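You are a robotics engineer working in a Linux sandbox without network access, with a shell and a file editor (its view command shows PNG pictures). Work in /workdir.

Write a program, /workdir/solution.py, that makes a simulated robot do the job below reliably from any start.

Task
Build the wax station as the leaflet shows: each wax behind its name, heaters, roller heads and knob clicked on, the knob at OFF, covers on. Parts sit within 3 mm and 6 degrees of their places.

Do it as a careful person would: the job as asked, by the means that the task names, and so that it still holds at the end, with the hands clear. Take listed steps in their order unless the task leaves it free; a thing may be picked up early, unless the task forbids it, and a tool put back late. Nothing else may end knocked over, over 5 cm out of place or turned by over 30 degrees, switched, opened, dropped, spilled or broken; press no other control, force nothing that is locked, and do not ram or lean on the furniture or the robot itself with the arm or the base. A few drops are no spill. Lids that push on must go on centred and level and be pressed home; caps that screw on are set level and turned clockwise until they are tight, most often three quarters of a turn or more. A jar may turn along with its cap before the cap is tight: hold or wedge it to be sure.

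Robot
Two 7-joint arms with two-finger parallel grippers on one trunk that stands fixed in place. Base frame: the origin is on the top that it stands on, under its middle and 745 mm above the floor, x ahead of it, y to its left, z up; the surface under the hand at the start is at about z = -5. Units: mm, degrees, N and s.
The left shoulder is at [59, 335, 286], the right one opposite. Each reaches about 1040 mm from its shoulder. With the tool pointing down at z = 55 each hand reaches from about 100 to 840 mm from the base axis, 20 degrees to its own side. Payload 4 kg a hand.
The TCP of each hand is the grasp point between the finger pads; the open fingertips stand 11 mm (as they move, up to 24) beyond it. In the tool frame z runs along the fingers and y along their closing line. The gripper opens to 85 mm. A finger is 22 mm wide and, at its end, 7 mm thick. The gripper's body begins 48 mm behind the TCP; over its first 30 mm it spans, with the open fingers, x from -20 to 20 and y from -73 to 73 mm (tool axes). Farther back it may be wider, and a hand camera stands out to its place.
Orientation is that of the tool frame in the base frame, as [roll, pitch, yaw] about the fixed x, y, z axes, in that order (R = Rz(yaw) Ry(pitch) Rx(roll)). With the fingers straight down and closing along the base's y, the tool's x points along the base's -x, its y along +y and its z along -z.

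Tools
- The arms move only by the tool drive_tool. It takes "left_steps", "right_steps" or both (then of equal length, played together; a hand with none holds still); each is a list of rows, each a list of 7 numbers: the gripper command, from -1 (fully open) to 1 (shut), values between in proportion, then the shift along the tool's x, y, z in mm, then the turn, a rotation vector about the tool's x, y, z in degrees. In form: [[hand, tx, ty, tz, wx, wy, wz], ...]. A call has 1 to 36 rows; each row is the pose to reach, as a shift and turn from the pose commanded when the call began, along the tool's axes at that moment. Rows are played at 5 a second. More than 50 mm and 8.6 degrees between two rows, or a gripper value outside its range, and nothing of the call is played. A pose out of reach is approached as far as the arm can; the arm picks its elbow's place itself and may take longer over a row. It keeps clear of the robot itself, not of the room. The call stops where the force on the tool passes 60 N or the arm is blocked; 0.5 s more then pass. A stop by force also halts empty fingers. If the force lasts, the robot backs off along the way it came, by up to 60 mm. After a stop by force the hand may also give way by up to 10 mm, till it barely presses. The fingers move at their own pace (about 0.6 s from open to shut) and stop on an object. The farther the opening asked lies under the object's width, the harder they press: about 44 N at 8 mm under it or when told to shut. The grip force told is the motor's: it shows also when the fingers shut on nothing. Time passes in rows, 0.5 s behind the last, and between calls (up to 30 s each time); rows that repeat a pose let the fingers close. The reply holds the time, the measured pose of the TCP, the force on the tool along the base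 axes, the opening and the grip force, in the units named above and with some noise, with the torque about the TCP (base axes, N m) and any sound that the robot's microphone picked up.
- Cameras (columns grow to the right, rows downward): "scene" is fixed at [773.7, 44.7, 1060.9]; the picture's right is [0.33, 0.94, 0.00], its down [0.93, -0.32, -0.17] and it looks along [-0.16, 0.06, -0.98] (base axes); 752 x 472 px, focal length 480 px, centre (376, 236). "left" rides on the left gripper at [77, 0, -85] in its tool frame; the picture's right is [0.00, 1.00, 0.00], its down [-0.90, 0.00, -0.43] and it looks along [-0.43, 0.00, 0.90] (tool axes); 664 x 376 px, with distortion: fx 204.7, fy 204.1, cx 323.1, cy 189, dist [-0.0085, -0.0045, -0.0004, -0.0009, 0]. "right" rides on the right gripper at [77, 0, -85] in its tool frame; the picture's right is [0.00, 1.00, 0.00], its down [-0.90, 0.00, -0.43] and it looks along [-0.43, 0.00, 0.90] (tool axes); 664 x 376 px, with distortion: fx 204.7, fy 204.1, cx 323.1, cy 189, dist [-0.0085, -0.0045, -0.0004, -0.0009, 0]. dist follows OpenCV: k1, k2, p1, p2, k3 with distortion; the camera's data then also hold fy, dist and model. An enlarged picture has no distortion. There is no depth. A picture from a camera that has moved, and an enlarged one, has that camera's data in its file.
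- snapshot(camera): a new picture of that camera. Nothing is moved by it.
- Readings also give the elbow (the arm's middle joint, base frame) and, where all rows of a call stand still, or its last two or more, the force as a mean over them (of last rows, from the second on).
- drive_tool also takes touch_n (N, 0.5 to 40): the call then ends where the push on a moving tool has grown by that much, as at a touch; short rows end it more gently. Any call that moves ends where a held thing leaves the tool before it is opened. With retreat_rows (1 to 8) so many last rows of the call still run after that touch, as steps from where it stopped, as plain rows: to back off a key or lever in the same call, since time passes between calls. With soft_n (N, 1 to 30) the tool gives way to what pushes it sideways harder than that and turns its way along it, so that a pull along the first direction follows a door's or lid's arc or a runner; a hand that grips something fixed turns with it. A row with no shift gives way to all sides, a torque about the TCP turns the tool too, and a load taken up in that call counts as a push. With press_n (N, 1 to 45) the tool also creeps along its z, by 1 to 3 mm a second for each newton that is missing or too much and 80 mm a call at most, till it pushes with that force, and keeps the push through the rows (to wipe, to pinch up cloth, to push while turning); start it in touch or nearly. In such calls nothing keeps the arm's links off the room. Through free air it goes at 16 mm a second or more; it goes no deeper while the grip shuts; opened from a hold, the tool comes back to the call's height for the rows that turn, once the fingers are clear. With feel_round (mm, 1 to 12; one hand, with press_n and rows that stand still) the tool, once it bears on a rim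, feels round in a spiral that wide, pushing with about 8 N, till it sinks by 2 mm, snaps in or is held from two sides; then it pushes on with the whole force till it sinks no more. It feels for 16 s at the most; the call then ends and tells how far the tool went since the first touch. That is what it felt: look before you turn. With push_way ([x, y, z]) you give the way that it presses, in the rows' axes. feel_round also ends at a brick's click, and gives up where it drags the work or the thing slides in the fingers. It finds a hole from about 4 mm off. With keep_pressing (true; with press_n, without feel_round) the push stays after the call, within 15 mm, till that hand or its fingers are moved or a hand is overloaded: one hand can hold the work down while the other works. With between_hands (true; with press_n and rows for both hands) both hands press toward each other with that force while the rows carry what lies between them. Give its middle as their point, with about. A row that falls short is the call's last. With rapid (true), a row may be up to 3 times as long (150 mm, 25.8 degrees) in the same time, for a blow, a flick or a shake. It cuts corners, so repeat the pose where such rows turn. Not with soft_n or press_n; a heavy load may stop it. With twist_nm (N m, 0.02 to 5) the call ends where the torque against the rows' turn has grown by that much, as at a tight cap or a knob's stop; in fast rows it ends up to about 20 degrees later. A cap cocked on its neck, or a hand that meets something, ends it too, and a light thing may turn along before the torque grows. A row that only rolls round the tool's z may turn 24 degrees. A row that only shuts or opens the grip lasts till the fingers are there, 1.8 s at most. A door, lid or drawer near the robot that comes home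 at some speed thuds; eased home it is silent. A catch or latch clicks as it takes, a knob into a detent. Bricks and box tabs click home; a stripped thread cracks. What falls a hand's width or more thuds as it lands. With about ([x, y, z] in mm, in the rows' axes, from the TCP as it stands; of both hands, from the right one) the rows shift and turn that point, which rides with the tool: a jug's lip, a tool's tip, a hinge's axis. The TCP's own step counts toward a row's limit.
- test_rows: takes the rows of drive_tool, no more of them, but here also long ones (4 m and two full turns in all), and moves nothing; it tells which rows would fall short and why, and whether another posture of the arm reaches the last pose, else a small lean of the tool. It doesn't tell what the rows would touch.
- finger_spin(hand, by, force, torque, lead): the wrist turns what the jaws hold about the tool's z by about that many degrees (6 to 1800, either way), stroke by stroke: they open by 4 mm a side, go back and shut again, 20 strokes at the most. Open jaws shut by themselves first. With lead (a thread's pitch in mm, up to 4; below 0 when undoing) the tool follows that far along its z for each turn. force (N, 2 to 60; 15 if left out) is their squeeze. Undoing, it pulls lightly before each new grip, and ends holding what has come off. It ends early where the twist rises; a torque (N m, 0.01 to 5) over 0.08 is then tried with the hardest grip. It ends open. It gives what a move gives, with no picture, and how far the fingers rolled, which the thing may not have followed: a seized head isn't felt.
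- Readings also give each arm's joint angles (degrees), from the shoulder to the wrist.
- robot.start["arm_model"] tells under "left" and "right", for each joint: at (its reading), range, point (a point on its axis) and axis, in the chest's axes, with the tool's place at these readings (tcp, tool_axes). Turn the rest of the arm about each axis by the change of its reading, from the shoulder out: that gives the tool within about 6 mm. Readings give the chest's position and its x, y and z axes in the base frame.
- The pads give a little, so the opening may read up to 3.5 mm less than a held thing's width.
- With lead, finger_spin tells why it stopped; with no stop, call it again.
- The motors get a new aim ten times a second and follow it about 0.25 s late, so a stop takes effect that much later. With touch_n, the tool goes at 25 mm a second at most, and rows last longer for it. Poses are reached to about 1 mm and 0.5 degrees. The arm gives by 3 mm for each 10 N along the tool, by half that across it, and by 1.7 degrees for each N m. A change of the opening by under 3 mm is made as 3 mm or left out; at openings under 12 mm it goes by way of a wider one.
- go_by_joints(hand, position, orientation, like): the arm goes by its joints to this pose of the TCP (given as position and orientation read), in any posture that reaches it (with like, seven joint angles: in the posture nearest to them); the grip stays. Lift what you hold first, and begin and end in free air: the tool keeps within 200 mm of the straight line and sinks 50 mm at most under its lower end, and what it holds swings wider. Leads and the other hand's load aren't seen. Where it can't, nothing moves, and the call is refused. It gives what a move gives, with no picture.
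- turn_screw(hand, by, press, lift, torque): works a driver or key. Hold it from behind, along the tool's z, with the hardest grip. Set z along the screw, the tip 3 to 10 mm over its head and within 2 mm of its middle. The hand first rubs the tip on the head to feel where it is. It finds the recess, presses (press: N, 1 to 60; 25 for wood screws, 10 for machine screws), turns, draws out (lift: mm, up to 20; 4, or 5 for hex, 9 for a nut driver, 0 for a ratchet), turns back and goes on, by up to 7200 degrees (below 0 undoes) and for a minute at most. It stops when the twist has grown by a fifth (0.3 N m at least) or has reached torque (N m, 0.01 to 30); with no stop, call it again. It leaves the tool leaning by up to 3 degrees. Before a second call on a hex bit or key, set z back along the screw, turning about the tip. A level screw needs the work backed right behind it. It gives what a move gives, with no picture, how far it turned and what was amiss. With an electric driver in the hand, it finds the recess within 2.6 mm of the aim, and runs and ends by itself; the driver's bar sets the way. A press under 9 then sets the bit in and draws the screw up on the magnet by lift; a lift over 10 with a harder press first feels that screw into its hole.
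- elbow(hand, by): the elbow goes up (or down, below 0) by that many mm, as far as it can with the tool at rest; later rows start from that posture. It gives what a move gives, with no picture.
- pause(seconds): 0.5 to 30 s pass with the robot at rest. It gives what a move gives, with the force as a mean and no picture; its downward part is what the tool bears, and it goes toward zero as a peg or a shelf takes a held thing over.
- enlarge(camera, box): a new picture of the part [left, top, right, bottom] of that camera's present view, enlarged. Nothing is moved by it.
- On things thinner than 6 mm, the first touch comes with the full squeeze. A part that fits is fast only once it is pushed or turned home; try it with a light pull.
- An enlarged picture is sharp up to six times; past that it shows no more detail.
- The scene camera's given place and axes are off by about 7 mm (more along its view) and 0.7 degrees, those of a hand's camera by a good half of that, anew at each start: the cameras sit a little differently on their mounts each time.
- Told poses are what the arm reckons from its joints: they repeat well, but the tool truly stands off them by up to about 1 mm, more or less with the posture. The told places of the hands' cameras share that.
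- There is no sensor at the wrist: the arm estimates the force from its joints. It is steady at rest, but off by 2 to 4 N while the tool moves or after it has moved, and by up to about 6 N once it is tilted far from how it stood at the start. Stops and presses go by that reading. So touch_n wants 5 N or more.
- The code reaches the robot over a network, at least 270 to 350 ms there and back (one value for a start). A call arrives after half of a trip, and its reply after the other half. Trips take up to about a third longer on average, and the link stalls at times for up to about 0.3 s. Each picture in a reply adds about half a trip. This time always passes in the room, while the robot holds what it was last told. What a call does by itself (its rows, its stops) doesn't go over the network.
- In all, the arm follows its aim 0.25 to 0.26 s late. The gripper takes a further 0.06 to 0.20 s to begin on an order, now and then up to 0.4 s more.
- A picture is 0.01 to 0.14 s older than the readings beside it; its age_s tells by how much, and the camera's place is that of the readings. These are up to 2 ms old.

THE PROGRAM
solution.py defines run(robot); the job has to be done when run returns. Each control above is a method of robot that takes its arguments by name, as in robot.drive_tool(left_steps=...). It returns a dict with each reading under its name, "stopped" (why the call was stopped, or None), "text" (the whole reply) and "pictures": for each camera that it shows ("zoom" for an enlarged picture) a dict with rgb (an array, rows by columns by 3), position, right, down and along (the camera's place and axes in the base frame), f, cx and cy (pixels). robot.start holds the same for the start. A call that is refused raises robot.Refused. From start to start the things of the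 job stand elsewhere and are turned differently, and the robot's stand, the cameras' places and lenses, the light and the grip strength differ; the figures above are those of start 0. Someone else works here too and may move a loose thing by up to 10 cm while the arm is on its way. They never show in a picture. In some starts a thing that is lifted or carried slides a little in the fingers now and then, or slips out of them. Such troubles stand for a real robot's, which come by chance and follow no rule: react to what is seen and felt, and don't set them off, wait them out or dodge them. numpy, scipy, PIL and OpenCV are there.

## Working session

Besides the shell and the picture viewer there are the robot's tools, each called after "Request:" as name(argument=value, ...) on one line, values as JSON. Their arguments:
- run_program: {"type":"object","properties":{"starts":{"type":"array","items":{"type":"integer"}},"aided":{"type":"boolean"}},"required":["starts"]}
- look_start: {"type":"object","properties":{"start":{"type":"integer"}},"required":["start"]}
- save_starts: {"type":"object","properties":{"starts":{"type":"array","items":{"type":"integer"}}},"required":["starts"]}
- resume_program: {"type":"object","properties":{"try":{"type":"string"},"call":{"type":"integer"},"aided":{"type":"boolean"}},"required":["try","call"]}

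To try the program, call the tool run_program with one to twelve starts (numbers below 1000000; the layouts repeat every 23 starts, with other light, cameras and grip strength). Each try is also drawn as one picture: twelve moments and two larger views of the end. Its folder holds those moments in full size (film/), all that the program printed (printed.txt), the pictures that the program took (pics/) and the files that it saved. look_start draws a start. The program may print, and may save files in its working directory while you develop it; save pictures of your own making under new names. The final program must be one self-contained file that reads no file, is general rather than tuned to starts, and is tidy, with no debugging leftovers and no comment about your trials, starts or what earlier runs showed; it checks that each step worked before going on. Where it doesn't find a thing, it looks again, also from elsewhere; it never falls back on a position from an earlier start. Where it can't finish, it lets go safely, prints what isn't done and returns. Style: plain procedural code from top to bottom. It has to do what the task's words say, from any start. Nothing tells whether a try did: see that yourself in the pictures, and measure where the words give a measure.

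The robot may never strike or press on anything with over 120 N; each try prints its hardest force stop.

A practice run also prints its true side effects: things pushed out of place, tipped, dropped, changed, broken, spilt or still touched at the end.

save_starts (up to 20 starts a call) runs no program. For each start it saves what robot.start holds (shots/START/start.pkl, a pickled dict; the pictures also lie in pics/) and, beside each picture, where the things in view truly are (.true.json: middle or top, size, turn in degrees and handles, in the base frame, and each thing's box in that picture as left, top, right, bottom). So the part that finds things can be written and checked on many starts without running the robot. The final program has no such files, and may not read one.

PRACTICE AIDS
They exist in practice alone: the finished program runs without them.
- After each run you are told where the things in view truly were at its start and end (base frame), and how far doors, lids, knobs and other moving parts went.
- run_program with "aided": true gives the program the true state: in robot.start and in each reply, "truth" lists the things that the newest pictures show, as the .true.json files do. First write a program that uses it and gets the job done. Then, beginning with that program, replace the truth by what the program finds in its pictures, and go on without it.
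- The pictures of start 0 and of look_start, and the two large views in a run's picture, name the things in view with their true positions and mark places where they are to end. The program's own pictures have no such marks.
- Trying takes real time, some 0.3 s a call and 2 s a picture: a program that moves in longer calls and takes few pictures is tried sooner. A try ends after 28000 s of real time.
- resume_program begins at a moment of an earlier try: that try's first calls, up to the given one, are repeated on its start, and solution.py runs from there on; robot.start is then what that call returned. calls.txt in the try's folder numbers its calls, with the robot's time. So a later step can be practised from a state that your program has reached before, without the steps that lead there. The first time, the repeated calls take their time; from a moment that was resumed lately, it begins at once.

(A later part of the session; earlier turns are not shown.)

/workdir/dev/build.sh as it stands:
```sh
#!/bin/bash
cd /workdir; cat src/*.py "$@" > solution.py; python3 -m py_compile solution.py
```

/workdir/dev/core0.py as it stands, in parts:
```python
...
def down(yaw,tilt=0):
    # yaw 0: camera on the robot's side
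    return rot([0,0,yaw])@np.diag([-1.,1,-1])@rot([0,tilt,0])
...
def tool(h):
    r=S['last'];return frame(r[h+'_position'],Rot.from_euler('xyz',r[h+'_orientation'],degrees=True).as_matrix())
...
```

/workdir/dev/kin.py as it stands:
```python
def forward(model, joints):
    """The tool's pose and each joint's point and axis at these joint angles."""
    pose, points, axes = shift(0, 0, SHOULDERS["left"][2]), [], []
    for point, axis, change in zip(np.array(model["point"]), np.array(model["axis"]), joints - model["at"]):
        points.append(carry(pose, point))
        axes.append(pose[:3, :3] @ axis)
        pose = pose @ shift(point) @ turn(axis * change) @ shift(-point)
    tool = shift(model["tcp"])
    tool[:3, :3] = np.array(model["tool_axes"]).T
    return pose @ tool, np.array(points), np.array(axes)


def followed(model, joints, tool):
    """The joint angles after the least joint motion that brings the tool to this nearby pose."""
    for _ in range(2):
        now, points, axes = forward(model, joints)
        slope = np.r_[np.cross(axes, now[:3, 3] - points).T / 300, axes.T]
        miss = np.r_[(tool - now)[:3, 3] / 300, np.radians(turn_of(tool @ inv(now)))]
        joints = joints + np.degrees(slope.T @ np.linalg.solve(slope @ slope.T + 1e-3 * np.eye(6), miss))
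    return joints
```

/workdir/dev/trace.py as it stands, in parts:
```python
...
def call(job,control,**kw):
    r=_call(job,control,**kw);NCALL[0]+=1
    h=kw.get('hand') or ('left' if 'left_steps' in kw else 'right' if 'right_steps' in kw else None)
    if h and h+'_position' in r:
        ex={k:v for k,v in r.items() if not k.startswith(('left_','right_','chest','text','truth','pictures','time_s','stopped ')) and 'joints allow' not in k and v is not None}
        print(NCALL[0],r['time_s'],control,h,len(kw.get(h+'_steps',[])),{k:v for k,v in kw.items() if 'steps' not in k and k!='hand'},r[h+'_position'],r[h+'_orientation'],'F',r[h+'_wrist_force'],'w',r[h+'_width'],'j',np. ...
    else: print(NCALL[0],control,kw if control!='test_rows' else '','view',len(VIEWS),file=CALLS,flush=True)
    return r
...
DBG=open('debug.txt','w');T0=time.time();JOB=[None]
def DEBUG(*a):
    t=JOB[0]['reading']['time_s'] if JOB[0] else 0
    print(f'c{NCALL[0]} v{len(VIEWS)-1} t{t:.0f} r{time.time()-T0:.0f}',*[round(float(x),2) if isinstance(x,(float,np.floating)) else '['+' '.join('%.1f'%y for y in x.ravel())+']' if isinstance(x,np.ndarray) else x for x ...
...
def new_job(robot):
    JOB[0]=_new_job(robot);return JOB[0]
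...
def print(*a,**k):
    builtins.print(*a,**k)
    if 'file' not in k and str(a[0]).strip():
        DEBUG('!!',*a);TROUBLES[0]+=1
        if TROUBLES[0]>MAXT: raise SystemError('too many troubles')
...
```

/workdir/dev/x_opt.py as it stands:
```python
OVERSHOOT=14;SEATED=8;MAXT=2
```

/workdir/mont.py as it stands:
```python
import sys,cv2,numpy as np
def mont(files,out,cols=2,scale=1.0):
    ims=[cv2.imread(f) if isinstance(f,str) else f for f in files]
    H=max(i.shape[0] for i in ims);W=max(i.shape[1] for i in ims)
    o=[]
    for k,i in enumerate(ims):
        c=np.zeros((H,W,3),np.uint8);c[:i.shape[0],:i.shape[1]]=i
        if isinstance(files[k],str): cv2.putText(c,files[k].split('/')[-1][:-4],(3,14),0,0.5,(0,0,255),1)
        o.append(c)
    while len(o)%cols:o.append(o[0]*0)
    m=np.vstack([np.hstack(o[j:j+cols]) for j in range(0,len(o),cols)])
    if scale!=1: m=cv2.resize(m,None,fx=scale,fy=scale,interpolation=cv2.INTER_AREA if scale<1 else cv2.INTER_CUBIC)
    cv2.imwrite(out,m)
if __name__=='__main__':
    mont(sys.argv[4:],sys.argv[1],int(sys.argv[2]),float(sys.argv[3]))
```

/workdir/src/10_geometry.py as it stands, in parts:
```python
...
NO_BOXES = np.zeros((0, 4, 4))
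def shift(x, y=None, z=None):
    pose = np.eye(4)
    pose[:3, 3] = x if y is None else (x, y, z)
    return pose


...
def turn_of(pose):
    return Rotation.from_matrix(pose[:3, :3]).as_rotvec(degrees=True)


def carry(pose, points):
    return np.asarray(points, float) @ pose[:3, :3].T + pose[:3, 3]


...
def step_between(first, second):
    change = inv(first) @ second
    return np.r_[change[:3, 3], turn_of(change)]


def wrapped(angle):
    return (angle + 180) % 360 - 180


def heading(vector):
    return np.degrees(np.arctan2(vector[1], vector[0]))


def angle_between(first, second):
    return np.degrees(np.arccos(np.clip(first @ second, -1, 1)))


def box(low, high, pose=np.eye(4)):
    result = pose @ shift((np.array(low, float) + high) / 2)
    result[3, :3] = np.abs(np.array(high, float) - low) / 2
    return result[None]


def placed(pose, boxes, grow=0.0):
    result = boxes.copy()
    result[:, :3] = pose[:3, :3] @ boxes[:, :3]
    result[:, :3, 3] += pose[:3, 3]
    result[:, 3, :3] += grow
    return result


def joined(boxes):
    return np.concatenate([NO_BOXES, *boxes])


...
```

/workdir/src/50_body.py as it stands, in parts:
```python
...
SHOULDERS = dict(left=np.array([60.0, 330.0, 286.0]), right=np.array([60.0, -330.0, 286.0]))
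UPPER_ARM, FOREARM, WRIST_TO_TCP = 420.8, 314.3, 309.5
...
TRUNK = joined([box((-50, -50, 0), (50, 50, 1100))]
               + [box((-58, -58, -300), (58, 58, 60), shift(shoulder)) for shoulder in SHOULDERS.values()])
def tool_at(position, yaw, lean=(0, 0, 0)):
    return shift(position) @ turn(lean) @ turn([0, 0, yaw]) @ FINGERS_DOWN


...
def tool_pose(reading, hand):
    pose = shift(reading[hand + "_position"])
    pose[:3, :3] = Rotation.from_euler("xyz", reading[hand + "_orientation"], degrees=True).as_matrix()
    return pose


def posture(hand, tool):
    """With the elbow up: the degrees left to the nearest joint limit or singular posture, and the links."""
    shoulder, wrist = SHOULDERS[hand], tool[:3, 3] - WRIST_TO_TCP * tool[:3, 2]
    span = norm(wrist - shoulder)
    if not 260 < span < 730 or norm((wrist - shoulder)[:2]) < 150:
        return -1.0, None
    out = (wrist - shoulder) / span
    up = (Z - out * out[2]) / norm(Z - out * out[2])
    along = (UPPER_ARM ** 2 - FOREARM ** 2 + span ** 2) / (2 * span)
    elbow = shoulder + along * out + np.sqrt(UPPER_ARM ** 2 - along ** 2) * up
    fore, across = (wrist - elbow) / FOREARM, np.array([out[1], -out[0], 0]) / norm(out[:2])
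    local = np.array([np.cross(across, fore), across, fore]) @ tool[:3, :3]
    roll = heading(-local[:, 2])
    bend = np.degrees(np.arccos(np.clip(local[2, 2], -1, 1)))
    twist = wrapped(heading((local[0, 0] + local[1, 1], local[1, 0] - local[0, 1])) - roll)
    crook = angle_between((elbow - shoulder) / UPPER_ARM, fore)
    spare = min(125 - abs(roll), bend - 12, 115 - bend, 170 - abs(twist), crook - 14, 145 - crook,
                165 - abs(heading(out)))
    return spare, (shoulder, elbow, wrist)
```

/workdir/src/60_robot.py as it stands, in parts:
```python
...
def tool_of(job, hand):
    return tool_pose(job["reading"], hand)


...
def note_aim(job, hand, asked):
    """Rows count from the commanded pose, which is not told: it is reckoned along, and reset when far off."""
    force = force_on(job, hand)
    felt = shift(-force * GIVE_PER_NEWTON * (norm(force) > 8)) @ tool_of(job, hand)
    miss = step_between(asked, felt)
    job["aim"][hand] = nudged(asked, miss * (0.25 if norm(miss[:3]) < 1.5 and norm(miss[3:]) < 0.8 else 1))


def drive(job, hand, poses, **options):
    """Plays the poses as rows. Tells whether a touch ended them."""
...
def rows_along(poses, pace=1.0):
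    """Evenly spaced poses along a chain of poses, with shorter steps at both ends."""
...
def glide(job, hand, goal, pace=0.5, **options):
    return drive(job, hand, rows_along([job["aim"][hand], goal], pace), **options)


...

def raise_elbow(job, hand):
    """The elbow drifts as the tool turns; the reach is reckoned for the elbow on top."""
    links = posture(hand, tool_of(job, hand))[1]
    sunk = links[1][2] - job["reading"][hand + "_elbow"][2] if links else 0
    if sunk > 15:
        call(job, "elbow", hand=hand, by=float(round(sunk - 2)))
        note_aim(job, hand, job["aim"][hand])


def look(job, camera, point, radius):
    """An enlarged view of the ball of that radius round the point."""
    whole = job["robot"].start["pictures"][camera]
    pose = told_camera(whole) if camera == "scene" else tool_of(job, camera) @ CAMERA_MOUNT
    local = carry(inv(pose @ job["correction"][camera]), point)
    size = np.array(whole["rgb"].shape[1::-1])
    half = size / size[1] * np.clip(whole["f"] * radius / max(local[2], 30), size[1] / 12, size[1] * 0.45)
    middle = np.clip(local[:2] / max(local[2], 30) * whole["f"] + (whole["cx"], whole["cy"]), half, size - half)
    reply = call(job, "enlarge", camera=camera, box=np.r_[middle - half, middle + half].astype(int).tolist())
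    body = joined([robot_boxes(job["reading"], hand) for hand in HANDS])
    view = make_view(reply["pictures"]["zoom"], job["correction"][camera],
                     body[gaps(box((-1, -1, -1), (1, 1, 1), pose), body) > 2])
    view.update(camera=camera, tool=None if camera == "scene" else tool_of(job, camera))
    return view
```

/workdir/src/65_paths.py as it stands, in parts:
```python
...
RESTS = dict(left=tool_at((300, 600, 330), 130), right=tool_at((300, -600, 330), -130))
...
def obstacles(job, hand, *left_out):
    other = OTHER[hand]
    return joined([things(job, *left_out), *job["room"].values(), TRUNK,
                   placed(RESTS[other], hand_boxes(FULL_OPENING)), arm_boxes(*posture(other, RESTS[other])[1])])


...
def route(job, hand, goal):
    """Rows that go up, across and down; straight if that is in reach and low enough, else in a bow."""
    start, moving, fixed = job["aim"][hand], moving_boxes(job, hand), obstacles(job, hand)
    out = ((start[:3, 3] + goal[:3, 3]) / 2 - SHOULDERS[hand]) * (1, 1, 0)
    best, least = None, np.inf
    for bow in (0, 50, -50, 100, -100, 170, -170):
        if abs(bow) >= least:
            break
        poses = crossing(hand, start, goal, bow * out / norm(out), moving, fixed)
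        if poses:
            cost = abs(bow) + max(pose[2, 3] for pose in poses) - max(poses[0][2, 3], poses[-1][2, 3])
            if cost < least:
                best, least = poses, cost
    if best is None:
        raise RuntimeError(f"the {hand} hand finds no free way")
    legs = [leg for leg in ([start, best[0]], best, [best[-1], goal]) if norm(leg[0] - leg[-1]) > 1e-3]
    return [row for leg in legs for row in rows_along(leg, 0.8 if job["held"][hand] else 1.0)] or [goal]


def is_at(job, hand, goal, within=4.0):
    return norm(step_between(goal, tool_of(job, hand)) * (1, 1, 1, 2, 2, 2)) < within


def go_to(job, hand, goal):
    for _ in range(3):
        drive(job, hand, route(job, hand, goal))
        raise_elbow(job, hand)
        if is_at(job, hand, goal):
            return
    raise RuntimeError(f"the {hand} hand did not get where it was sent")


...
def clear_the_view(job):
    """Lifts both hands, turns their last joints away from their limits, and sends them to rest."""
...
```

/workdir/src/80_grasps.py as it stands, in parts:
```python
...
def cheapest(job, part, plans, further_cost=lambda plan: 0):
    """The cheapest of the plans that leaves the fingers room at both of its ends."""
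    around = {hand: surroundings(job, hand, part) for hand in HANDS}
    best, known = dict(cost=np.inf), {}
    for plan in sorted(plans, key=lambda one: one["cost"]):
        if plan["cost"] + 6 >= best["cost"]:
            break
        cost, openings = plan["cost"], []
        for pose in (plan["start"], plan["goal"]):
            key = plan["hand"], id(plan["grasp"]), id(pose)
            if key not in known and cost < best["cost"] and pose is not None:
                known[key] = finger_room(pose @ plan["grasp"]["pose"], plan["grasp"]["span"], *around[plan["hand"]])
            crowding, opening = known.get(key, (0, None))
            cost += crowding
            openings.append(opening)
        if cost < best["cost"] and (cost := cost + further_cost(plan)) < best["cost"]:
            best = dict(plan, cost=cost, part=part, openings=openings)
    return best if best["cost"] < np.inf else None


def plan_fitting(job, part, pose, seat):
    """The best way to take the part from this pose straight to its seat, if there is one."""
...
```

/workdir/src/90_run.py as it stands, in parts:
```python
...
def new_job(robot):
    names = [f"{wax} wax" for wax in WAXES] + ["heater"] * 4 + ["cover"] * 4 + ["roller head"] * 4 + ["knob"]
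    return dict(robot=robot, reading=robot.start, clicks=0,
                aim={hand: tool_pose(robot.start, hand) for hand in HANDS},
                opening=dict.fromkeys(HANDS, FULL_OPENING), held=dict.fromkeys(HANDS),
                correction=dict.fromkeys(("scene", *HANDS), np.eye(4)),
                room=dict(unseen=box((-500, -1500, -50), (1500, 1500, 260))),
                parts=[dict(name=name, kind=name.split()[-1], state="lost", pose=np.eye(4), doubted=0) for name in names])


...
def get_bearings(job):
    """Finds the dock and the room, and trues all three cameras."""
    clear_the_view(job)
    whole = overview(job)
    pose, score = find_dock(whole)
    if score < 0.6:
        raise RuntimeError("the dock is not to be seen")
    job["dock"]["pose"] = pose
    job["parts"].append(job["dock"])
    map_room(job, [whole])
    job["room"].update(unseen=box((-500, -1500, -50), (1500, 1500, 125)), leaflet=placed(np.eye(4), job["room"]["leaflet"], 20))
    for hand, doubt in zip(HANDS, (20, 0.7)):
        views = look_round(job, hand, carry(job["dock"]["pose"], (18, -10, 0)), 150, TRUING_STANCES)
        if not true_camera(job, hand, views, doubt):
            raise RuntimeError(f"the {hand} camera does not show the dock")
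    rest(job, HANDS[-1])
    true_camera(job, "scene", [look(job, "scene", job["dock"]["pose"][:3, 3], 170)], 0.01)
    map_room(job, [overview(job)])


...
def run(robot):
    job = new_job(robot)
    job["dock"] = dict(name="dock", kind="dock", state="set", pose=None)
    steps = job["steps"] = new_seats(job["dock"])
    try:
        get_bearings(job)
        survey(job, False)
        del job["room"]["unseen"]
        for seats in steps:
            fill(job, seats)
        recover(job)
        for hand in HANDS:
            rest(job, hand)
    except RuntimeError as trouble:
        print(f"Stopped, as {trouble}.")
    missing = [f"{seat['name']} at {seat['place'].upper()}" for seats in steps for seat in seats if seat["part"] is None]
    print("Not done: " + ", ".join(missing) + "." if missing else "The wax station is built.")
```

```bash
cd /workdir && cat dev/util.py && cat dev/x_survey.py && cat > /tmp/t1.py <<'E'
exec(open('dev/util.py').read())
exec(open('dev/kin.py').read())
import re,ast
st=pickle.load(open('shots/2/start.pkl','rb'))
def canon(hand,tool):
    shoulder, wrist = SHOULDERS[hand], tool[:3, 3] - WRIST_TO_TCP * tool[:3, 2]
    span = norm(wrist - shoulder)
    out = (wrist - shoulder) / span
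    up = (Z - out * out[2]) / norm(Z - out * out[2])
    along = (UPPER_ARM ** 2 - FOREARM ** 2 + span ** 2) / (2 * span)
    elbow = shoulder + along * out + np.sqrt(UPPER_ARM ** 2 - along ** 2) * up
    fore, across = (wrist - elbow) / FOREARM, np.array([out[1], -out[0], 0]) / norm(out[:2])
    local = np.array([np.cross(across, fore), across, fore]) @ tool[:3, :3]
    roll = heading(-local[:, 2])
    bend = np.degrees(np.arccos(np.clip(local[2, 2], -1, 1)))
    twist = wrapped(heading((local[0, 0] + local[1, 1], local[1, 0] - local[0, 1])) - roll)
    crook = angle_between((elbow - shoulder) / UPPER_ARM, fore)
    lean=90-np.degrees(np.arcsin(out[2])+np.arccos(along/UPPER_ARM))
    return np.array([heading(out),lean,0,crook,roll,bend,twist])
for l in open('runs/010_start2/mycalls.txt'):
    m=re.match(r'(\d+) \S+ \w+ (left|right) \d+ \{.*?\} (\[.*?\]) (\[.*?\]) F .*? j (\[.*?\])',l)
    if m:
        h=m[2];t=tool_pose({h+'_position':eval(m[3]),h+'_orientation':eval(m[4])},h);j=eval(m[5])
        if abs(j[2])<8: print(m[1],h,j,canon(h,t).round())
E
python3 /tmp/t1.py
```

```text
import os
os.environ['OPENBLAS_NUM_THREADS']='1'
import pickle,glob,sys,json,time,os
import numpy as np
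np.set_printoptions(precision=2,suppress=True,linewidth=170)
sys.path.insert(0,'/workdir')
from mont import mont
for _f in sorted(glob.glob('/workdir/src/*.py')): exec(compile(open(_f).read(),_f,'exec'))
CAM0=shift(77,0,-85)@turn([0,-25.5,0])@turn([0,0,90])
def oldviews(run):
    L=pickle.load(open(glob.glob(f'/workdir/runs/{run}*/log.pkl')[0],'rb'));out=[]
    for n,kw,r in L:
        if n=='enlarge':
            v=make_view(r['pictures']['zoom']);h=kw['camera']
            v.update(hand=h,tool=r['tool'].get(h),tools=r['tool'],width=r['width'].get(h),widths=r['width'],truth=r.get('truth'));out.append(v)
    return out
def draw(v,items,blockers=None,up=1):
    im=cv2.resize(v['rgb'][...,::-1],None,fx=up,fy=up,interpolation=cv2.INTER_CUBIC).copy()
    for sh,T in items:
        o=outline_in(v,sh,T,NO_BOXES if blockers is None else blockers)
        for p in o[1]:
            q=((p+.5)*up-.5).round().astype(int); im[q[1],q[0]]=(255,255,0)
            if up>1: cv2.circle(im,tuple(map(int,q)),1,(255,255,0),-1)
    return im
def drawboxes(im,v,boxes,col=(0,255,255)):
    for b in boxes:
        C=np.array(list(itertools.product((-1,1),repeat=3)))
        P=(C*b[3,:3])@b[:3,:3].T+b[:3,3];uv,d=project(v,P)
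        for i in range(8):
            for j in range(i):
                if np.abs(C[i]-C[j]).sum()==2 and d[i]>5 and d[j]>5: cv2.line(im,tuple(map(int,uv[i])),tuple(map(int,uv[j])),col,1,cv2.LINE_AA)
    return im
def shapefit(build,par,free,obs,reaches,spread=(3,3,3,2,2,2),blk=None,quiet=False):
    """obs: list of [views, pose]; refines par[free] and poses"""
    from scipy.spatial import cKDTree
    for reach in reaches:
        sh=build(par);shs=[build({**par,k:par[k]+.02}) for k in free]
        Hs=np.eye(len(free))*1;gs=np.zeros(len(free));qs=[]
        for n,o in enumerate(obs):
            B=NO_BOXES if blk is None else blk[n]
            if len(o)<3:o.append(o[1])
            o[1],q=fit(o[0],sh,o[2],spread,reach,B,slack=.01 if len(o[0])==1 else .3,start=o[1]);qs.append(q)
            nv=len(o[0]);N=len(free)+6+3*nv
            H=np.diag(np.r_[np.zeros(len(free)),1/np.square(spread),np.full(3*nv,1/.3**2)]);g=np.zeros(N)
            Rw=np.kron(np.eye(2),o[2][:3,:3]);a=len(free)
            H[a:a+6,a:a+6]=Rw.T@H[a:a+6,a:a+6]@Rw;g[a:a+6]=-H[a:a+6,a:a+6]@step_between(o[2],o[1])
            for k,v in enumerate(o[0]):
                m=match_edges(v,sh,o[1],reach,B)
                if m is None: continue
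                miss=edge_misses(v,m,o[1]);flat=(m['goal']-v['centre'])/v['f']
                push=np.c_[m['normals'],-(m['normals']*flat).sum(1)]@v['pose'][:3,:3].T;po=push@o[1][:3,:3]
                J=np.zeros((len(miss),N))
                for i,s in enumerate(shs):
                    P,D=edge_samples(s,.5)[:2]
                    if 'tree' not in s: s['tree']=cKDTree(P)
                    j=s['tree'].query(m['own'])[1];e=P[j]-m['own'];e-=D[j]*(e*D[j]).sum(1)[:,None];e[norm(e,axis=1)>.1]=0
                    J[:,i]=(e*po).sum(1)/.02
                J[:,a:a+3]=po;J[:,a+3:a+6]=np.radians(np.cross(m['own'],po));J[:,a+6+3*k:a+9+3*k]=push
                w=m['sure']*m['length']/10/(.01+(.4/m['scale'])**2)/(1+(miss/(.6*np.maximum(reach,2/m['scale'])))**2)**2
                H+=J.T@(J*w[:,None]);g+=J.T@(miss*w)
            K=H[:a,a:]@inv(H[a:,a:]);Hs+=H[:a,:a]-K@H[a:,:a];gs+=g[:a]-K@g[a:]
        d=np.linalg.solve(Hs,gs);sd=np.sqrt(np.diag(inv(Hs)))
        for k,x in zip(free,d):par[k]+=x
    print('q',np.round(qs,2));print({k:(round(float(par[k]),2),round(float(s),2)) for k,s in zip(free,sd)})
    return par
def loadrun(run):
    L=pickle.load(open(sorted(glob.glob(f'/workdir/runs/{run}/log.pkl'))[-1],'rb'));return L
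def mkview(k,correction=None):
    t=k['told'];v=make_view(dict(rgb=cv2.imdecode(k['png'],1),position=t[:3,3],right=t[:3,0],down=t[:3,1],along=t[:3,2],f=k['f'],cx=k['centre'][0]+.5,cy=k['centre'][1]+.5),blockers=k['blockers'])
    v.update({a:k[a] for a in k if a not in('png',)})
    if correction: v['pose']=t@correction[k['camera']]
    return v
def drawmatch(v,sh,T,blk=NO_BOXES,size=420,rad=38):
    c,d=project(v,carry(T,sh['edges'][0].min(0)/2+sh['edges'][0].max(0)/2));s=size/2/(rad*v['f']/d)
    M=np.array([[s,0,size/2-s*c[0]],[0,s,size/2-s*c[1]]]);im=cv2.warpAffine(v['rgb'][...,::-1],M,(size,size),flags=cv2.INTER_CUBIC)
    m=match_edges(v,sh,T,.5,blk)
    if m is None: return im
    ok=(abs(edge_misses(v,m,T))<np.maximum(.4,1/m['scale']))*np.minimum(2*m['sure'],1)
    for p,o in zip(project(v,carry(T,m['own']))[0],ok): cv2.circle(im,tuple(map(int,(M@[*p,1]).round())),1,(0,int(255*o),int(255*(1-o))),-1)
    return im
SURVEY_STANCES=((-25,12,24,400),(0,5,0,400),(25,12,-24,400))
def run(robot):
    st=robot.start
    job=dict(robot=robot,reading=st,aim={h:tool_pose(st,h) for h in HANDS},opening={h:85. for h in HANDS},held={h:None for h in HANDS},
      correction={c:np.eye(4) for c in('scene',*HANDS)},clicks=0,parts=[],room={})
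    try:
        job['room']['unseen']=box((-500,-1500,-50),(1500,1500,200))
        clear_the_view(job)
        body=joined([robot_boxes(job['reading'],h) for h in HANDS])
        pic=call(job,'snapshot',camera='scene')['pictures']['scene'];job['overview']=pic
        t=time.time();pose,sc=find_dock(make_view(pic,blockers=body));print('dock',pose[:3,3],heading(pose[:3,0]),sc,time.time()-t)
        job['dock']=dict(kind='dock',name='dock',state='set',pose=pose);job['parts'].append(job['dock'])
        job['room']['unseen']=joined([box((-500,-1500,-50),(1500,1500,125)),box((-380,200,-50),(330,480,255),pose)])
        for h,doubt in(('right',15),('left',.7)):
            TAG[0]='true'
            vs=look_round(job,h,carry(job['dock']['pose'],(18,-10,0)),150,TRUING_STANCES)
            t=time.time();ok=true_camera(job,h,vs,doubt)
            print(h,len(vs),ok,step_between(np.eye(4),job['correction'][h]),job['dock']['pose'][:3,3],turn_of(job['dock']['pose']),time.time()-t)
            for k,z in enumerate([(-280,0,-20),(20,0,-20),(370,-50,-20),(340,170,-20)]):
                p=carry(job['dock']['pose'],z);TAG[0]='zone%d'%k
                if nearer_hand(p)==h: print('zone',k,h,len(look_round(job,h,p,190,SURVEY_STANCES)))
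        rest(job,'left');TAG[0]='true'
        vs=[look(job,'scene',job['dock']['pose'][:3,3],170)];ok=true_camera(job,'scene',vs,.01)
        print('scene',ok,step_between(np.eye(4),job['correction']['scene']))
        for k,z in enumerate([(-280,0,-20),(20,0,-20),(370,-50,-20),(340,170,-20)]):
            TAG[0]='zone%d'%k;look(job,'scene',carry(job['dock']['pose'],z),200)
        print('time',job['reading']['time_s'])
    except Exception: traceback.print_exc(file=__import__('sys').stdout)
    finally: dump(job);print(' '*3000)
3 left [-52, 7, -3, 94, 0, 78, 98] [49.  7.  0. 94. -0. 78. 99.]
10 left [65, 33, -1, 71, 25, 77, 20] [-65.  33.   0.  71.  25.  77.  20.]
12 left [42, 23, 1, 99, -1, 42, 1] [-42.  23.   0.  99.   0.  41.  -0.]
14 left [20, 33, 5, 70, -27, 79, -19] [-18.  33.   0.  70. -25.  78. -21.]
23 right [29, 14, -3, 112, 2, 38, -1] [ 31.  14.   0. 112.  -0.  38.   0.]
25 right [6, 24, 4, 85, -27, 75, -13] [ 4. 24.  0. 85. 25. 74. 15.]
39 right [-9, 6, -6, 100, 0, 69, 0] [ -3.   6.   0. 100.   0.  69.  -1.]
50 left [41, 24, 6, 87, 26, 72, -14] [-37.  24.   0.  87.  28.  73. -16.]
68 right [36, 12, -4, 105, 28, 73, -28] [ 39.  12.   0. 105. -27.  72.  27.]
76 right [37, 20, 7, 82, -2, 73, 2] [32. 20.  0. 82. -0. 73.  0.]
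78 right [66, 23, 2, 89, 27, 73, -16] [ 65.  23.   0.  89. -28.  73.  17.]
119 left [-49, 7, 0, 95, 0, 78, 99] [49.  7.  0. 95. -0. 78. 99.]
120 left [-48, 7, 0, 94, 0, 78, 99] [48.  7.  0. 94.  0. 78. 98.]
```

```bash
cd /workdir && python3 - <<'E'
import re
p='src/50_body.py';s=open(p).read()
s=s.replace('''    """With the elbow up: the degrees left to the nearest joint limit or singular posture, and the links."""''','''    """With the elbow up: the degrees left to the nearest joint limit or singular posture, the links, the joints."""''')
s=s.replace("return -1.0, None\n","return -1.0, None, None\n")
s=s.replace('''    return spare, (shoulder, elbow, wrist)
''','''    side, stoop = np.sign(shoulder[1]), 90 - np.degrees(np.arcsin(out[2]) + np.arccos(along / UPPER_ARM))
    return spare, (shoulder, elbow, wrist), np.array([-side * heading(out), stoop, 0, crook, side * roll, bend, side * twist])
''')
open(p,'w').write(s)
E
cat > dev/x_gbj.py <<'E'
def run(robot):
    job=new_job(robot);job['parts']=[]
    try:
        clear_the_view(job)
        h='right'
        def gbj(t,like=None):
            like=posture(h,t)[2] if like is None else like
            t0=time.time()
            r=call(job,'go_by_joints',hand=h,position=t[:3,3].tolist(),orientation=Rotation.from_matrix(t[:3,:3]).as_euler('xyz',degrees=True).tolist(),like=like.tolist())
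            DEBUG('like',like,'got',np.array(r[h+'_joint angles']),step_between(t,tool_of(job,h)),time.time()-t0)
            job['aim'][h]=t
            return r
        A=tool_at((373,10,330),237)
        for goal in (A,RESTS[h],A):
            drive(job,h,route(job,h,goal))
            r=gbj(goal)
        print(r['text'])
        gbj(RESTS[h]);gbj(A)
        drive(job,h,[A]*2)
        gbj(shift(10,0,0)@A)
        drive(job,h,route(job,h,RESTS[h]))
        j=np.array(job['reading'][h+'_joint angles'])
        for f in (.3,.6,1): gbj(RESTS[h],j+f*(posture(h,RESTS[h])[2]-j))
        drive(job,h,route(job,h,A))
        call(job,'elbow',hand=h,by=30.)
        drive(job,h,route(job,h,tool_at((430,-250,330),190)))
        call(job,'elbow',hand=h,by=30.)
        drive(job,h,route(job,h,RESTS[h]))
        call(job,'elbow',hand=h,by=30.)
    except Exception: traceback.print_exc(file=DBG)
E
dev/build.sh dev/trace.py dev/x_gbj.py
```

```text
(no output)
```

Request:
run_program(starts=[2], aided=true)

```text
start 2: the program ran to its end; ended at 78 s after 25 calls; force stops 0; side effects: none; picture: runs/011_start2/film.png
truly, at the start (base frame, mm): honey wax cartridge middle [333.0, 317.0, 52.0], turned -15.0 degrees; roller cover middle [627.0, 175.0, 35.0], turned 84.0 degrees; rose wax cartridge middle [414.0, 114.0, 60.0], turned 156.0 degrees; roller cover middle [636.0, 267.0, 35.0], turned 84.0 degrees; aloe wax cartridge middle [439.0, 201.0, 60.0], turned 106.0 degrees; roller cover middle [562.0, 182.0, 35.0], turned 84.0 degrees; azure wax cartridge middle [493.0, 300.0, 60.0], turned -58.0 degrees; roller cover middle [571.0, 273.0, 35.0], turned 84.0 degrees; cartridge heater middle [442.0, -298.0, 46.0], turned 84.0 degrees; roller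 head middle [576.0, -312.0, 15.0], turned 84.0 degrees; cartridge heater middle [432.0, -390.0, 46.0], turned 84.0 degrees; roller head middle [567.0, -404.0, 15.0], turned 84.0 degrees; cartridge heater middle [367.0, -291.0, 46.0], turned 84.0 degrees; roller head middle [511.0, -306.0, 15.0], turned 84.0 degrees; cartridge heater middle [358.0, -382.0, 46.0], turned 84.0 degrees; roller head middle [496.0, -379.0, 15.0], turned -103.0 degrees
truly, at the end (base frame, mm): honey wax cartridge middle [333.0, 317.0, 52.0], turned -15.0 degrees; roller cover middle [627.0, 175.0, 35.0], turned 84.0 degrees; rose wax cartridge middle [414.0, 114.0, 60.0], turned 156.0 degrees; roller cover middle [636.0, 267.0, 35.0], turned 84.0 degrees; aloe wax cartridge middle [439.0, 201.0, 60.0], turned 106.0 degrees; roller cover middle [562.0, 182.0, 35.0], turned 84.0 degrees; azure wax cartridge middle [493.0, 300.0, 60.0], turned -58.0 degrees; roller cover middle [571.0, 273.0, 35.0], turned 84.0 degrees; cartridge heater middle [442.0, -298.0, 46.0], turned 84.0 degrees; roller head middle [576.0, -312.0, 15.0], turned 84.0 degrees; cartridge heater middle [432.0, -390.0, 46.0], turned 84.0 degrees; roller head middle [567.0, -404.0, 15.0], turned 84.0 degrees; cartridge heater middle [367.0, -291.0, 46.0], turned 84.0 degrees; roller head middle [511.0, -306.0, 15.0], turned 84.0 degrees; cartridge heater middle [358.0, -382.0, 46.0], turned 84.0 degrees; roller head middle [496.0, -379.0, 15.0], turned -103.0 degrees
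time_s: 39.2
left_position: [299.5, 600.5, 330.4]
left_orientation: [180.0, 0.2, -49.9]
left_wrist_force: [0.6, -0.4, 0.1]
left_torque: [0.02, -0.22, 0.03]
left_width: 85.3
left_finger_force: 0.0
left_joint angles: [-54.6, 7.5, -7.1, 94.1, 1.2, 78.4, 97.3]
left_elbow: [87.1, 378.0, 703.0]
right_position: [373.1, 10.1, 330.5]
right_orientation: [179.7, 0.2, 57.0]
right_wrist_force: [1.2, 1.0, -0.8]
right_torque: [-0.2, 0.23, -0.08]
right_width: 85.3
right_finger_force: 0.0
right_joint angles: [47.2, 21.0, -0.3, 76.0, 0.4, 83.1, 9.5]
right_elbow: [166.0, -223.0, 678.9]
chest position: [0.1, -0.1, 285.8]
chest axes: [[1.0, 0.0, 0.0], [0.0, 1.0, 0.0], [0.0, 0.0, 1.0]]
```

```bash
cd /workdir && d=$(ls -d runs/*/ | tail -1); cut -c1-250 $d/mycalls.txt; cat $d/debug.txt
```

```text
1 3.1 drive_tool left 12 {} [491.1, 233.3, 329.8] [-179.8, 0.0, -110.5] F [0.4, 0.4, -0.3] w 85.3 j [-20, 25, -50, 79, 19, 84, 80] 
2 4.8 elbow left 0 {'by': 15.0} [491.0, 233.2, 329.8] [-179.9, -0.1, -110.6] F [-0.5, 0.2, 0.0] w 85.3 j [-12, 22, -37, 80, 13, 83, 86] 
3 8.4 drive_tool left 14 {} [299.4, 600.6, 330.4] [179.9, 0.1, -49.8] F [0.5, -0.2, 0.0] w 85.3 j [-55, 8, -7, 94, 1, 78, 97] 
4 11.7 drive_tool right 12 {} [429.9, -163.0, 341.9] [-179.9, 0.0, 107.6] F [0.8, -1.0, -0.8] w 85.3 j [4, 15, -27, 84, 7, 82, 77] 
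5 15.6 drive_tool right 15 {} [300.1, -600.6, 328.9] [-179.7, -0.2, 49.9] F [1.1, -0.6, -1.6] w 85.3 j [-39, 7, 11, 94, -2, 78, 100] 
6 20.6 drive_tool right 20 {} [372.6, 11.1, 328.7] [179.9, 0.0, 57.0] F [2.0, -1.0, -0.5] w 85.3 j [25, 25, -37, 75, 15, 84, -3] 
7 23.2 go_by_joints right 0 {'position': [373.0, 10.0, 330.0], 'orientation': [180.0, 0.0, 57.00000000000001], 'like': [47.36769580515925, 20.93145491133275, 0.0, 76.29400117907849, 0.0, 82.77454390958876, 9.632304194840742]} [373.0, 10.1, 330.2] [-1
8 28.1 drive_tool right 20 {} [300.1, -600.0, 329.7] [180.0, -0.1, 50.2] F [-0.3, 0.5, -1.6] w 85.3 j [-5, 9, 51, 96, -7, 79, 108] 
9 31.4 go_by_joints right 0 {'position': [300.0, -600.0, 330.0], 'orientation': [180.0, 0.0, 49.99999999999999], 'like': [-48.366460663429805, 7.305492094624924, 0.0, 94.42206298153621, 0.0, 78.27244492383886, 98.3664606634298]} [299.8, -600.2, 330.0
10 36.3 drive_tool right 20 {} [373.0, 10.7, 329.7] [179.8, 0.3, 57.2] F [0.4, 0.0, -0.9] w 85.3 j [22, 26, -42, 75, 17, 85, -5] 
11 39.2 go_by_joints right 0 {'position': [373.0, 10.0, 330.0], 'orientation': [180.0, 0.0, 57.00000000000001], 'like': [47.36769580515925, 20.93145491133275, 0.0, 76.29400117907849, 0.0, 82.77454390958876, 9.632304194840742]} [373.1, 10.1, 330.5] [1
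12 44.7 go_by_joints right 0 {'position': [300.0, -600.0, 330.0], 'orientation': [180.0, 0.0, 49.99999999999999], 'like': [-48.366460663429805, 7.305492094624924, 0.0, 94.42206298153621, 0.0, 78.27244492383886, 98.3664606634298]} [299.4, -600.1, 330.
13 50.2 go_by_joints right 0 {'position': [373.0, 10.0, 330.0], 'orientation': [180.0, 0.0, 57.00000000000001], 'like': [47.36769580515925, 20.93145491133275, 0.0, 76.29400117907849, 0.0, 82.77454390958876, 9.632304194840742]} [372.4, 9.8, 330.0] [-1
14 51.5 drive_tool right 2 {} [372.7, 9.4, 330.1] [-179.8, 0.0, 57.0] F [2.2, -0.7, -1.0] w 85.3 j [47, 21, 0, 76, 0, 83, 10] 
15 52.6 go_by_joints right 0 {'position': [383.0, 10.0, 330.0], 'orientation': [180.0, 0.0, 57.00000000000001], 'like': [46.46880071438582, 21.884619824013186, 0.0, 74.87154982869468, 0.0, 83.24383034729215, 10.531199285614179]} [383.6, 9.6, 330.1] [
16 57.6 drive_tool right 20 {} [299.5, -600.5, 329.7] [179.8, -0.1, 50.2] F [1.0, 0.6, -1.4] w 85.3 j [-10, 8, 46, 96, -6, 78, 106] 
17 59.4 go_by_joints right 0 {'position': [300.0, -600.0, 330.0], 'orientation': [180.0, 0.0, 49.99999999999999], 'like': [-21.29993819902894, 7.861647628387477, 31.92, 95.31661889446087, -4.2, 78.43173347715165, 103.98993819902894]} [299.8, -600.1, 
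18 61.1 go_by_joints right 0 {'position': [300.0, -600.0, 330.0], 'orientation': [180.0, 0.0, 49.99999999999999], 'like': [-32.899876398057884, 7.623295256774954, 18.240000000000002, 94.93323778892173, -2.4000000000000004, 78.36346695430332, 101.5798
19 62.9 go_by_joints right 0 {'position': [300.0, -600.0, 330.0], 'orientation': [180.0, 0.0, 49.99999999999999], 'like': [-48.366460663429805, 7.305492094624924, 0.0, 94.42206298153621, 0.0, 78.27244492383886, 98.3664606634298]} [299.9, -600.0, 329.
20 67.9 drive_tool right 20 {} [372.8, 10.1, 329.5] [-180.0, 0.2, 57.0] F [1.1, -0.4, 0.2] w 85.3 j [21, 27, -43, 75, 18, 85, -6] 
21 69.3 elbow right 0 {'by': 30.0} [372.6, 10.0, 329.8] [-180.0, 0.1, 57.0] F [0.5, 0.1, 0.0] w 85.3 j [25, 25, -36, 75, 14, 84, -2] {'right hand out of reach, approached as far as the arm can': 'row 1'}
22 72.0 drive_tool right 9 {} [429.8, -250.2, 329.8] [-179.6, -0.1, 9.8] F [0.1, 0.1, -0.3] w 85.3 j [-4, 10, -19, 91, 3, 79, -6] 
23 73.2 elbow right 0 {'by': 30.0} [429.8, -250.1, 329.7] [-179.8, -0.1, 10.0] F [0.0, 0.0, -0.3] w 85.3 j [-4, 10, -19, 91, 3, 79, -6] {'right hand out of reach, approached as far as the arm can': 'row 1'}
24 76.6 drive_tool right 12 {} [300.2, -601.1, 330.1] [180.0, 0.1, 50.0] F [-0.1, 0.7, -0.7] w 85.3 j [-42, 7, 8, 94, -1, 78, 100] 
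25 77.7 elbow right 0 {'by': 30.0} [300.5, -600.6, 330.3] [179.9, 0.2, 50.0] F [-0.1, 0.7, -0.6] w 85.3 j [-42, 7, 8, 94, -1, 78, 99] {'right hand out of reach, approached as far as the arm can': 'row 1'}
c7 v-1 t23 r17 like [47.4 20.9 0.0 76.3 0.0 82.8 9.6] got [47.2 21.0 0.1 76.1 -0.1 83.0 9.9] [0.1 -0.1 -0.2 0.1 -0.1 0.0] 1.85
c9 v-1 t31 r24 like [-48.4 7.3 0.0 94.4 0.0 78.3 98.4] got [-44.2 7.1 5.0 94.7 -0.5 78.2 99.5] [-0.3 -0.0 0.0 -0.1 -0.1 -0.2] 2.54
c11 v-1 t39 r30 like [47.4 20.9 0.0 76.3 0.0 82.8 9.6] got [47.2 21.0 -0.3 76.0 0.4 83.1 9.5] [0.1 0.0 -0.5 -0.3 -0.2 -0.0] 2.4
c11 v-1 t39 r30 !! time_s: 39.2
left_position: [299.5, 600.5, 330.4]
left_orientation: [180.0, 0.2, -49.9]
left_wrist_force: [0.6, -0.4, 0.1]
left_torque: [0.02, -0.22, 0.03]
left_width: 85.3
left_finger_force: 0.0
left_joint angles: [-54.6, 7.5, -7.1, 94.1, 1.2, 78.4, 97.3]
left_elbow: [87.1, 378.0, 703.0]
right_position: [373.1, 10.1, 330.5]
right_orientation: [179.7, 0.2, 57.0]
right_wrist_force: [1.2, 1.0, -0.8]
right_torque: [-0.2, 0.23, -0.08]
right_width: 85.3
right_finger_force: 0.0
right_joint angles: [47.2, 21.0, -0.3, 76.0, 0.4, 83.1, 9.5]
right_elbow: [166.0, -223.0, 678.9]
chest position: [0.1, -0.1, 285.8]
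chest axes: [[1.0, 0.0, 0.0], [0.0, 1.0, 0.0], [0.0, 0.0, 1.0]]
c12 v-1 t45 r35 like [-48.4 7.3 0.0 94.4 0.0 78.3 98.4] got [-47.3 7.3 1.7 94.3 -0.3 78.5 99.2] [-0.5 -0.4 -0.3 0.1 0.1 -0.2] 4.55
c13 v-1 t50 r39 like [47.4 20.9 0.0 76.3 0.0 82.8 9.6] got [47.0 20.9 -0.2 76.3 -0.1 82.8 9.9] [-0.5 -0.4 0.0 0.1 0.0 0.0] 4.52
c15 v-1 t53 r41 like [46.5 21.9 0.0 74.9 0.0 83.2 10.5] got [46.1 21.9 0.0 74.8 -0.2 83.4 10.9] [-0.0 0.7 -0.1 0.2 0.0 0.0] 0.86
c17 v-1 t59 r47 like [-21.3 7.9 31.9 95.3 -4.2 78.4 104.0] got [-20.5 7.3 32.5 95.4 -4.1 78.3 103.8] [-0.2 -0.1 0.3 -0.2 0.0 -0.2] 1.56
c18 v-1 t61 r48 like [-32.9 7.6 18.2 94.9 -2.4 78.4 101.6] got [-30.5 7.0 20.9 95.1 -2.6 78.2 101.9] [-0.1 -0.2 0.3 -0.2 0.0 -0.2] 1.26
c19 v-1 t63 r49 like [-48.4 7.3 0.0 94.4 0.0 78.3 98.4] got [-43.5 7.1 5.9 94.7 -0.8 78.1 99.7] [-0.1 -0.1 0.4 -0.1 0.0 -0.2] 1.39
```

```bash
cd /workdir && cat > /tmp/t2.py <<'E'
exec(open('dev/util.py').read())
exec(open('dev/kin.py').read())
st=pickle.load(open('shots/2/start.pkl','rb'))
M=st['arm_model']['right']
for j in ([25,25,-37,75,15,84,-3],[-5,9,51,96,-7,79,108],[22,26,-42,75,17,85,-5],[69,-20,99,96,20,81,78],[15,36,-23,78,14,69,88],[15,50,-25,68,14,69,88],[15,60,-25,48,14,69,88],[15,40,-40,88,14,69,88],[15,10,-40,128,14,49,88],[15,-10,-40,128,14,49,88]):
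    j=np.array(j,float);T=forward(M,j)[0];c=posture('right',T)[2]
    T1=forward(M,c)[0];Tm=forward(M,(j+c)/2)[0]
    print(j,c.round(),step_between(T,T1).round(1),(Tm[:3,3]-(T[:3,3]+T1[:3,3])/2).round(1),turn_of(inv(T)@Tm).round(1))
E
python3 /tmp/t2.py
```

```text
[ 25.  25. -37.  75.  15.  84.  -3.] [48. 21.  0. 76.  0. 82. 10.] [ 0.3 -1.4 -0.   0.   0.  -0. ] [-1.9 -0.6 -6.6] [-0.2 -1.3 -0.2]
[ -5.   9.  51.  96.  -7.  79. 108.] [-48.   7.   0.  95.   0.  78.  99.] [ 1.4  0.3 -0.  -0.  -0.  -0. ] [-0.7 -0.8 -4.6] [0.9 0.1 0. ]
[ 22.  26. -42.  75.  17.  85.  -5.] [48. 21.  0. 76. -0. 83. 10.] [ 0.3 -1.4 -0.   0.   0.  -0. ] [-2.7 -0.7 -8.7] [-0.2 -1.7 -0.3]
[ 69. -20.  99.  96.  20.  81.  78.] [-48.   8.   0.  94.  -0.  78.  99.] [ 1.4  0.3 -0.  -0.  -0.  -0. ] [-10.9  10.9  66.5] [-9.3 -5.1  0.5]
[ 15.  36. -23.  78.  14.  69.  88.] [28. 34.  0. 79. -0. 68. 99.] [ 1.4  0.3 -0.  -0.   0.  -0. ] [-2.2 -0.7 -3.6] [ 0.7  0.  -0.1]
[ 15.  50. -25.  68.  14.  69.  88.] [ 27.  47.   0.  69.  -6.  68. 101.] [ 1.4  0.3  0.  -0.   0.  -0. ] [-4.3 -1.3 -4.8] [ 1.1  0.  -0.1]
[ 15.  60. -25.  48.  14.  69.  88.] [24. 58.  0. 49. -9. 69. 99.] [ 1.4  0.2  0.1 -0.   0.  -0. ] [-4.2 -0.6 -5.1] [ 0.9  0.  -0.1]
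[ 15.  40. -40.  88.  14.  69.  88.] [ 39.  34.   0.  89. -10.  68. 110.] [ 1.3  0.5  0.2 -0.   0.  -0. ] [-7.5 -5.2 -9.8] [ 2.6  0.  -0.1]
[ 15.  10. -40. 128.  14.  49.  88.] [ 51.   7.   0. 129.   6.  48.  97.] [ 1.4  0.3 -0.   0.  -0.  -0. ] [-0.5 -2.3 -2.4] [ 0.8 -0.2 -0.1]
[ 15. -10. -40. 128.  14.  49.  88.] [ 64.  -8.   0. 129.  23.  52.  75.] [ 1.3 -0.1 -0.3  0.  -0.  -0. ] [-0.5 -0.9  2.8] [-0.5  0.2  0.2]
```

```bash
cd /workdir && python3 - <<'E'
def sub(p,a,b):
    s=open(p).read();assert s.count(a)==1,(p,a,s.count(a));open(p,'w').write(s.replace(a,b))
s=open('src/60_robot.py').read()
a=s[s.index('def raise_elbow'):s.index('def look(')]
sub('src/60_robot.py',a,'''def raise_elbow(job, hand):
    """Rows let the elbow drift aside. It is brought back on top in steps so short that the tool hardly sways."""
    tool = job["aim"][hand]
    orientation = Rotation.from_matrix(tool[:3, :3]).as_euler("xyz", degrees=True)
    for _ in range(8):
        joints, wanted = np.array(job["reading"][hand + "_joint angles"]), posture(hand, tool)[2]
        if wanted is None or abs(joints[2]) < 18:
            return
        like = joints + (wanted - joints) * min(1, 30 / abs(joints[2]))
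        call(job, "go_by_joints", hand=hand, position=tool[:3, 3].tolist(), orientation=orientation.tolist(), like=like.tolist())
        note_aim(job, hand, tool)


''')
s=open('src/65_paths.py').read()
a=s[s.index('    legs = [leg'):s.index('def is_at')]
sub('src/65_paths.py',a,'    return best\n\n\n')
sub('src/65_paths.py','"""Rows that go up, across and down; straight','"""Poses from over the hand to over the goal; straight')
sub('src/65_paths.py','''    for _ in range(3):
        drive(job, hand, route(job, hand, goal))
        raise_elbow(job, hand)
        if is_at''','''    """Goes up, across and down."""
    pace = 0.8 if job["held"][hand] else 1.0
    for _ in range(3):
        poses = route(job, hand, goal)
        bearings = [heading(carry(pose, -WRIST_TO_TCP * Z) - SHOULDERS[hand]) for pose in poses]
        rows = rows_along([job["aim"][hand], poses[0]], pace)
        for stretch in np.array_split(poses, 1 + np.ptp(bearings) // 60):
            drive(job, hand, rows + rows_along([rows[-1], *stretch], pace))
            raise_elbow(job, hand)
            rows = [job["aim"][hand]]
        if not is_at(job, hand, goal, 2):
            glide(job, hand, goal, pace)
        if is_at''')
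sub('src/65_paths.py','*job["room"].values(), TRUNK,','*job["room"].values(), job["unseen"], TRUNK,')
sub('src/90_run.py','room=dict(unseen=box((-500, -1500, -50), (1500, 1500, 260))),','room={}, unseen=box((-500, -1500, -50), (1500, 1500, 260)),')
sub('src/90_run.py','''    job["room"].update(unseen=box((-500, -1500, -50), (1500, 1500, 125)), leaflet=placed(np.eye(4), job["room"]["leaflet"], 20))''','''    job["unseen"] = joined([box((-500, -1500, -50), (1500, 1500, 125)), placed(np.eye(4), job["room"]["leaflet"], 20)])''')
sub('src/90_run.py','del job["room"]["unseen"]','job["unseen"] = NO_BOXES')
E
cat > dev/sub.py <<'E'
def sub(p,a,b):
    import glob
    p=glob.glob(f'/workdir/src/{p}*')[0] if not p.startswith(('src','dev')) else p
    s=open(p).read();assert s.count(a)==1,(p,a,s.count(a));open(p,'w').write(s.replace(a,b))
def between(p,a,b,new):
    import glob
    p=glob.glob(f'/workdir/src/{p}*')[0] if not p.startswith(('src','dev')) else p
    s=open(p).read();i=s.index(a);j=s.index(b,i) if b else len(s);open(p,'w').write(s[:i]+new+s[j:])
E
echo 'OVERSHOOT=14;SEATED=8;MAXT=3' > dev/x_opt.py; dev/build.sh dev/trace.py dev/x_opt.py
```

```text
(no output)
```

Request:
run_program(starts=[2])

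```text
start 2: the program ran to its end; ended at 456 s after 225 calls; force stops 0; side effects: none; picture: runs/012_start2/film.png
truly, at the start (base frame, mm): honey wax cartridge middle [333.0, 317.0, 52.0], turned -15.0 degrees; roller cover middle [627.0, 175.0, 35.0], turned 84.0 degrees; rose wax cartridge middle [414.0, 114.0, 60.0], turned 156.0 degrees; roller cover middle [636.0, 267.0, 35.0], turned 84.0 degrees; aloe wax cartridge middle [439.0, 201.0, 60.0], turned 106.0 degrees; roller cover middle [562.0, 182.0, 35.0], turned 84.0 degrees; azure wax cartridge middle [493.0, 300.0, 60.0], turned -58.0 degrees; roller cover middle [571.0, 273.0, 35.0], turned 84.0 degrees; cartridge heater middle [442.0, -298.0, 46.0], turned 84.0 degrees; roller head middle [576.0, -312.0, 15.0], turned 84.0 degrees; cartridge heater middle [432.0, -390.0, 46.0], turned 84.0 degrees; roller head middle [567.0, -404.0, 15.0], turned 84.0 degrees; cartridge heater middle [367.0, -291.0, 46.0], turned 84.0 degrees; roller head middle [511.0, -306.0, 15.0], turned 84.0 degrees; cartridge heater middle [358.0, -382.0, 46.0], turned 84.0 degrees; roller head middle [496.0, -379.0, 15.0], turned -103.0 degrees
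truly, at the end (base frame, mm): honey wax cartridge middle [333.0, 317.0, 52.0], turned -15.0 degrees; roller cover middle [627.0, 175.0, 35.0], turned 84.0 degrees; rose wax cartridge middle [414.0, 114.0, 60.0], turned 156.0 degrees; roller cover middle [636.0, 267.0, 35.0], turned 84.0 degrees; aloe wax cartridge middle [439.0, 201.0, 60.0], turned 106.0 degrees; roller cover middle [562.0, 182.0, 35.0], turned 84.0 degrees; azure wax cartridge middle [493.0, 300.0, 60.0], turned -58.0 degrees; roller cover middle [572.0, 273.0, 35.0], turned 84.0 degrees; cartridge heater middle [505.0, 38.0, 66.0], turned 83.0 degrees; roller head middle [576.0, -312.0, 15.0], turned 84.0 degrees; cartridge heater middle [496.0, -38.0, 66.0], turned 83.0 degrees; roller head middle [567.0, -404.0, 15.0], turned 84.0 degrees; cartridge heater middle [486.0, -113.0, 66.0], turned 83.0 degrees; roller head middle [512.0, -305.0, 15.0], turned 84.0 degrees; cartridge heater middle [358.0, -382.0, 46.0], turned 84.0 degrees; roller head middle [496.0, -379.0, 15.0], turned -103.0 degrees
Trying again, as stopped in row 3 (right hand): the held thing left the tool; the commanded pose is now the measured one.
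Trying again, as the heater does not come up.
Trying again, as the heater does not come up.
Trying again, as the heater does not come up.
CRASH
```

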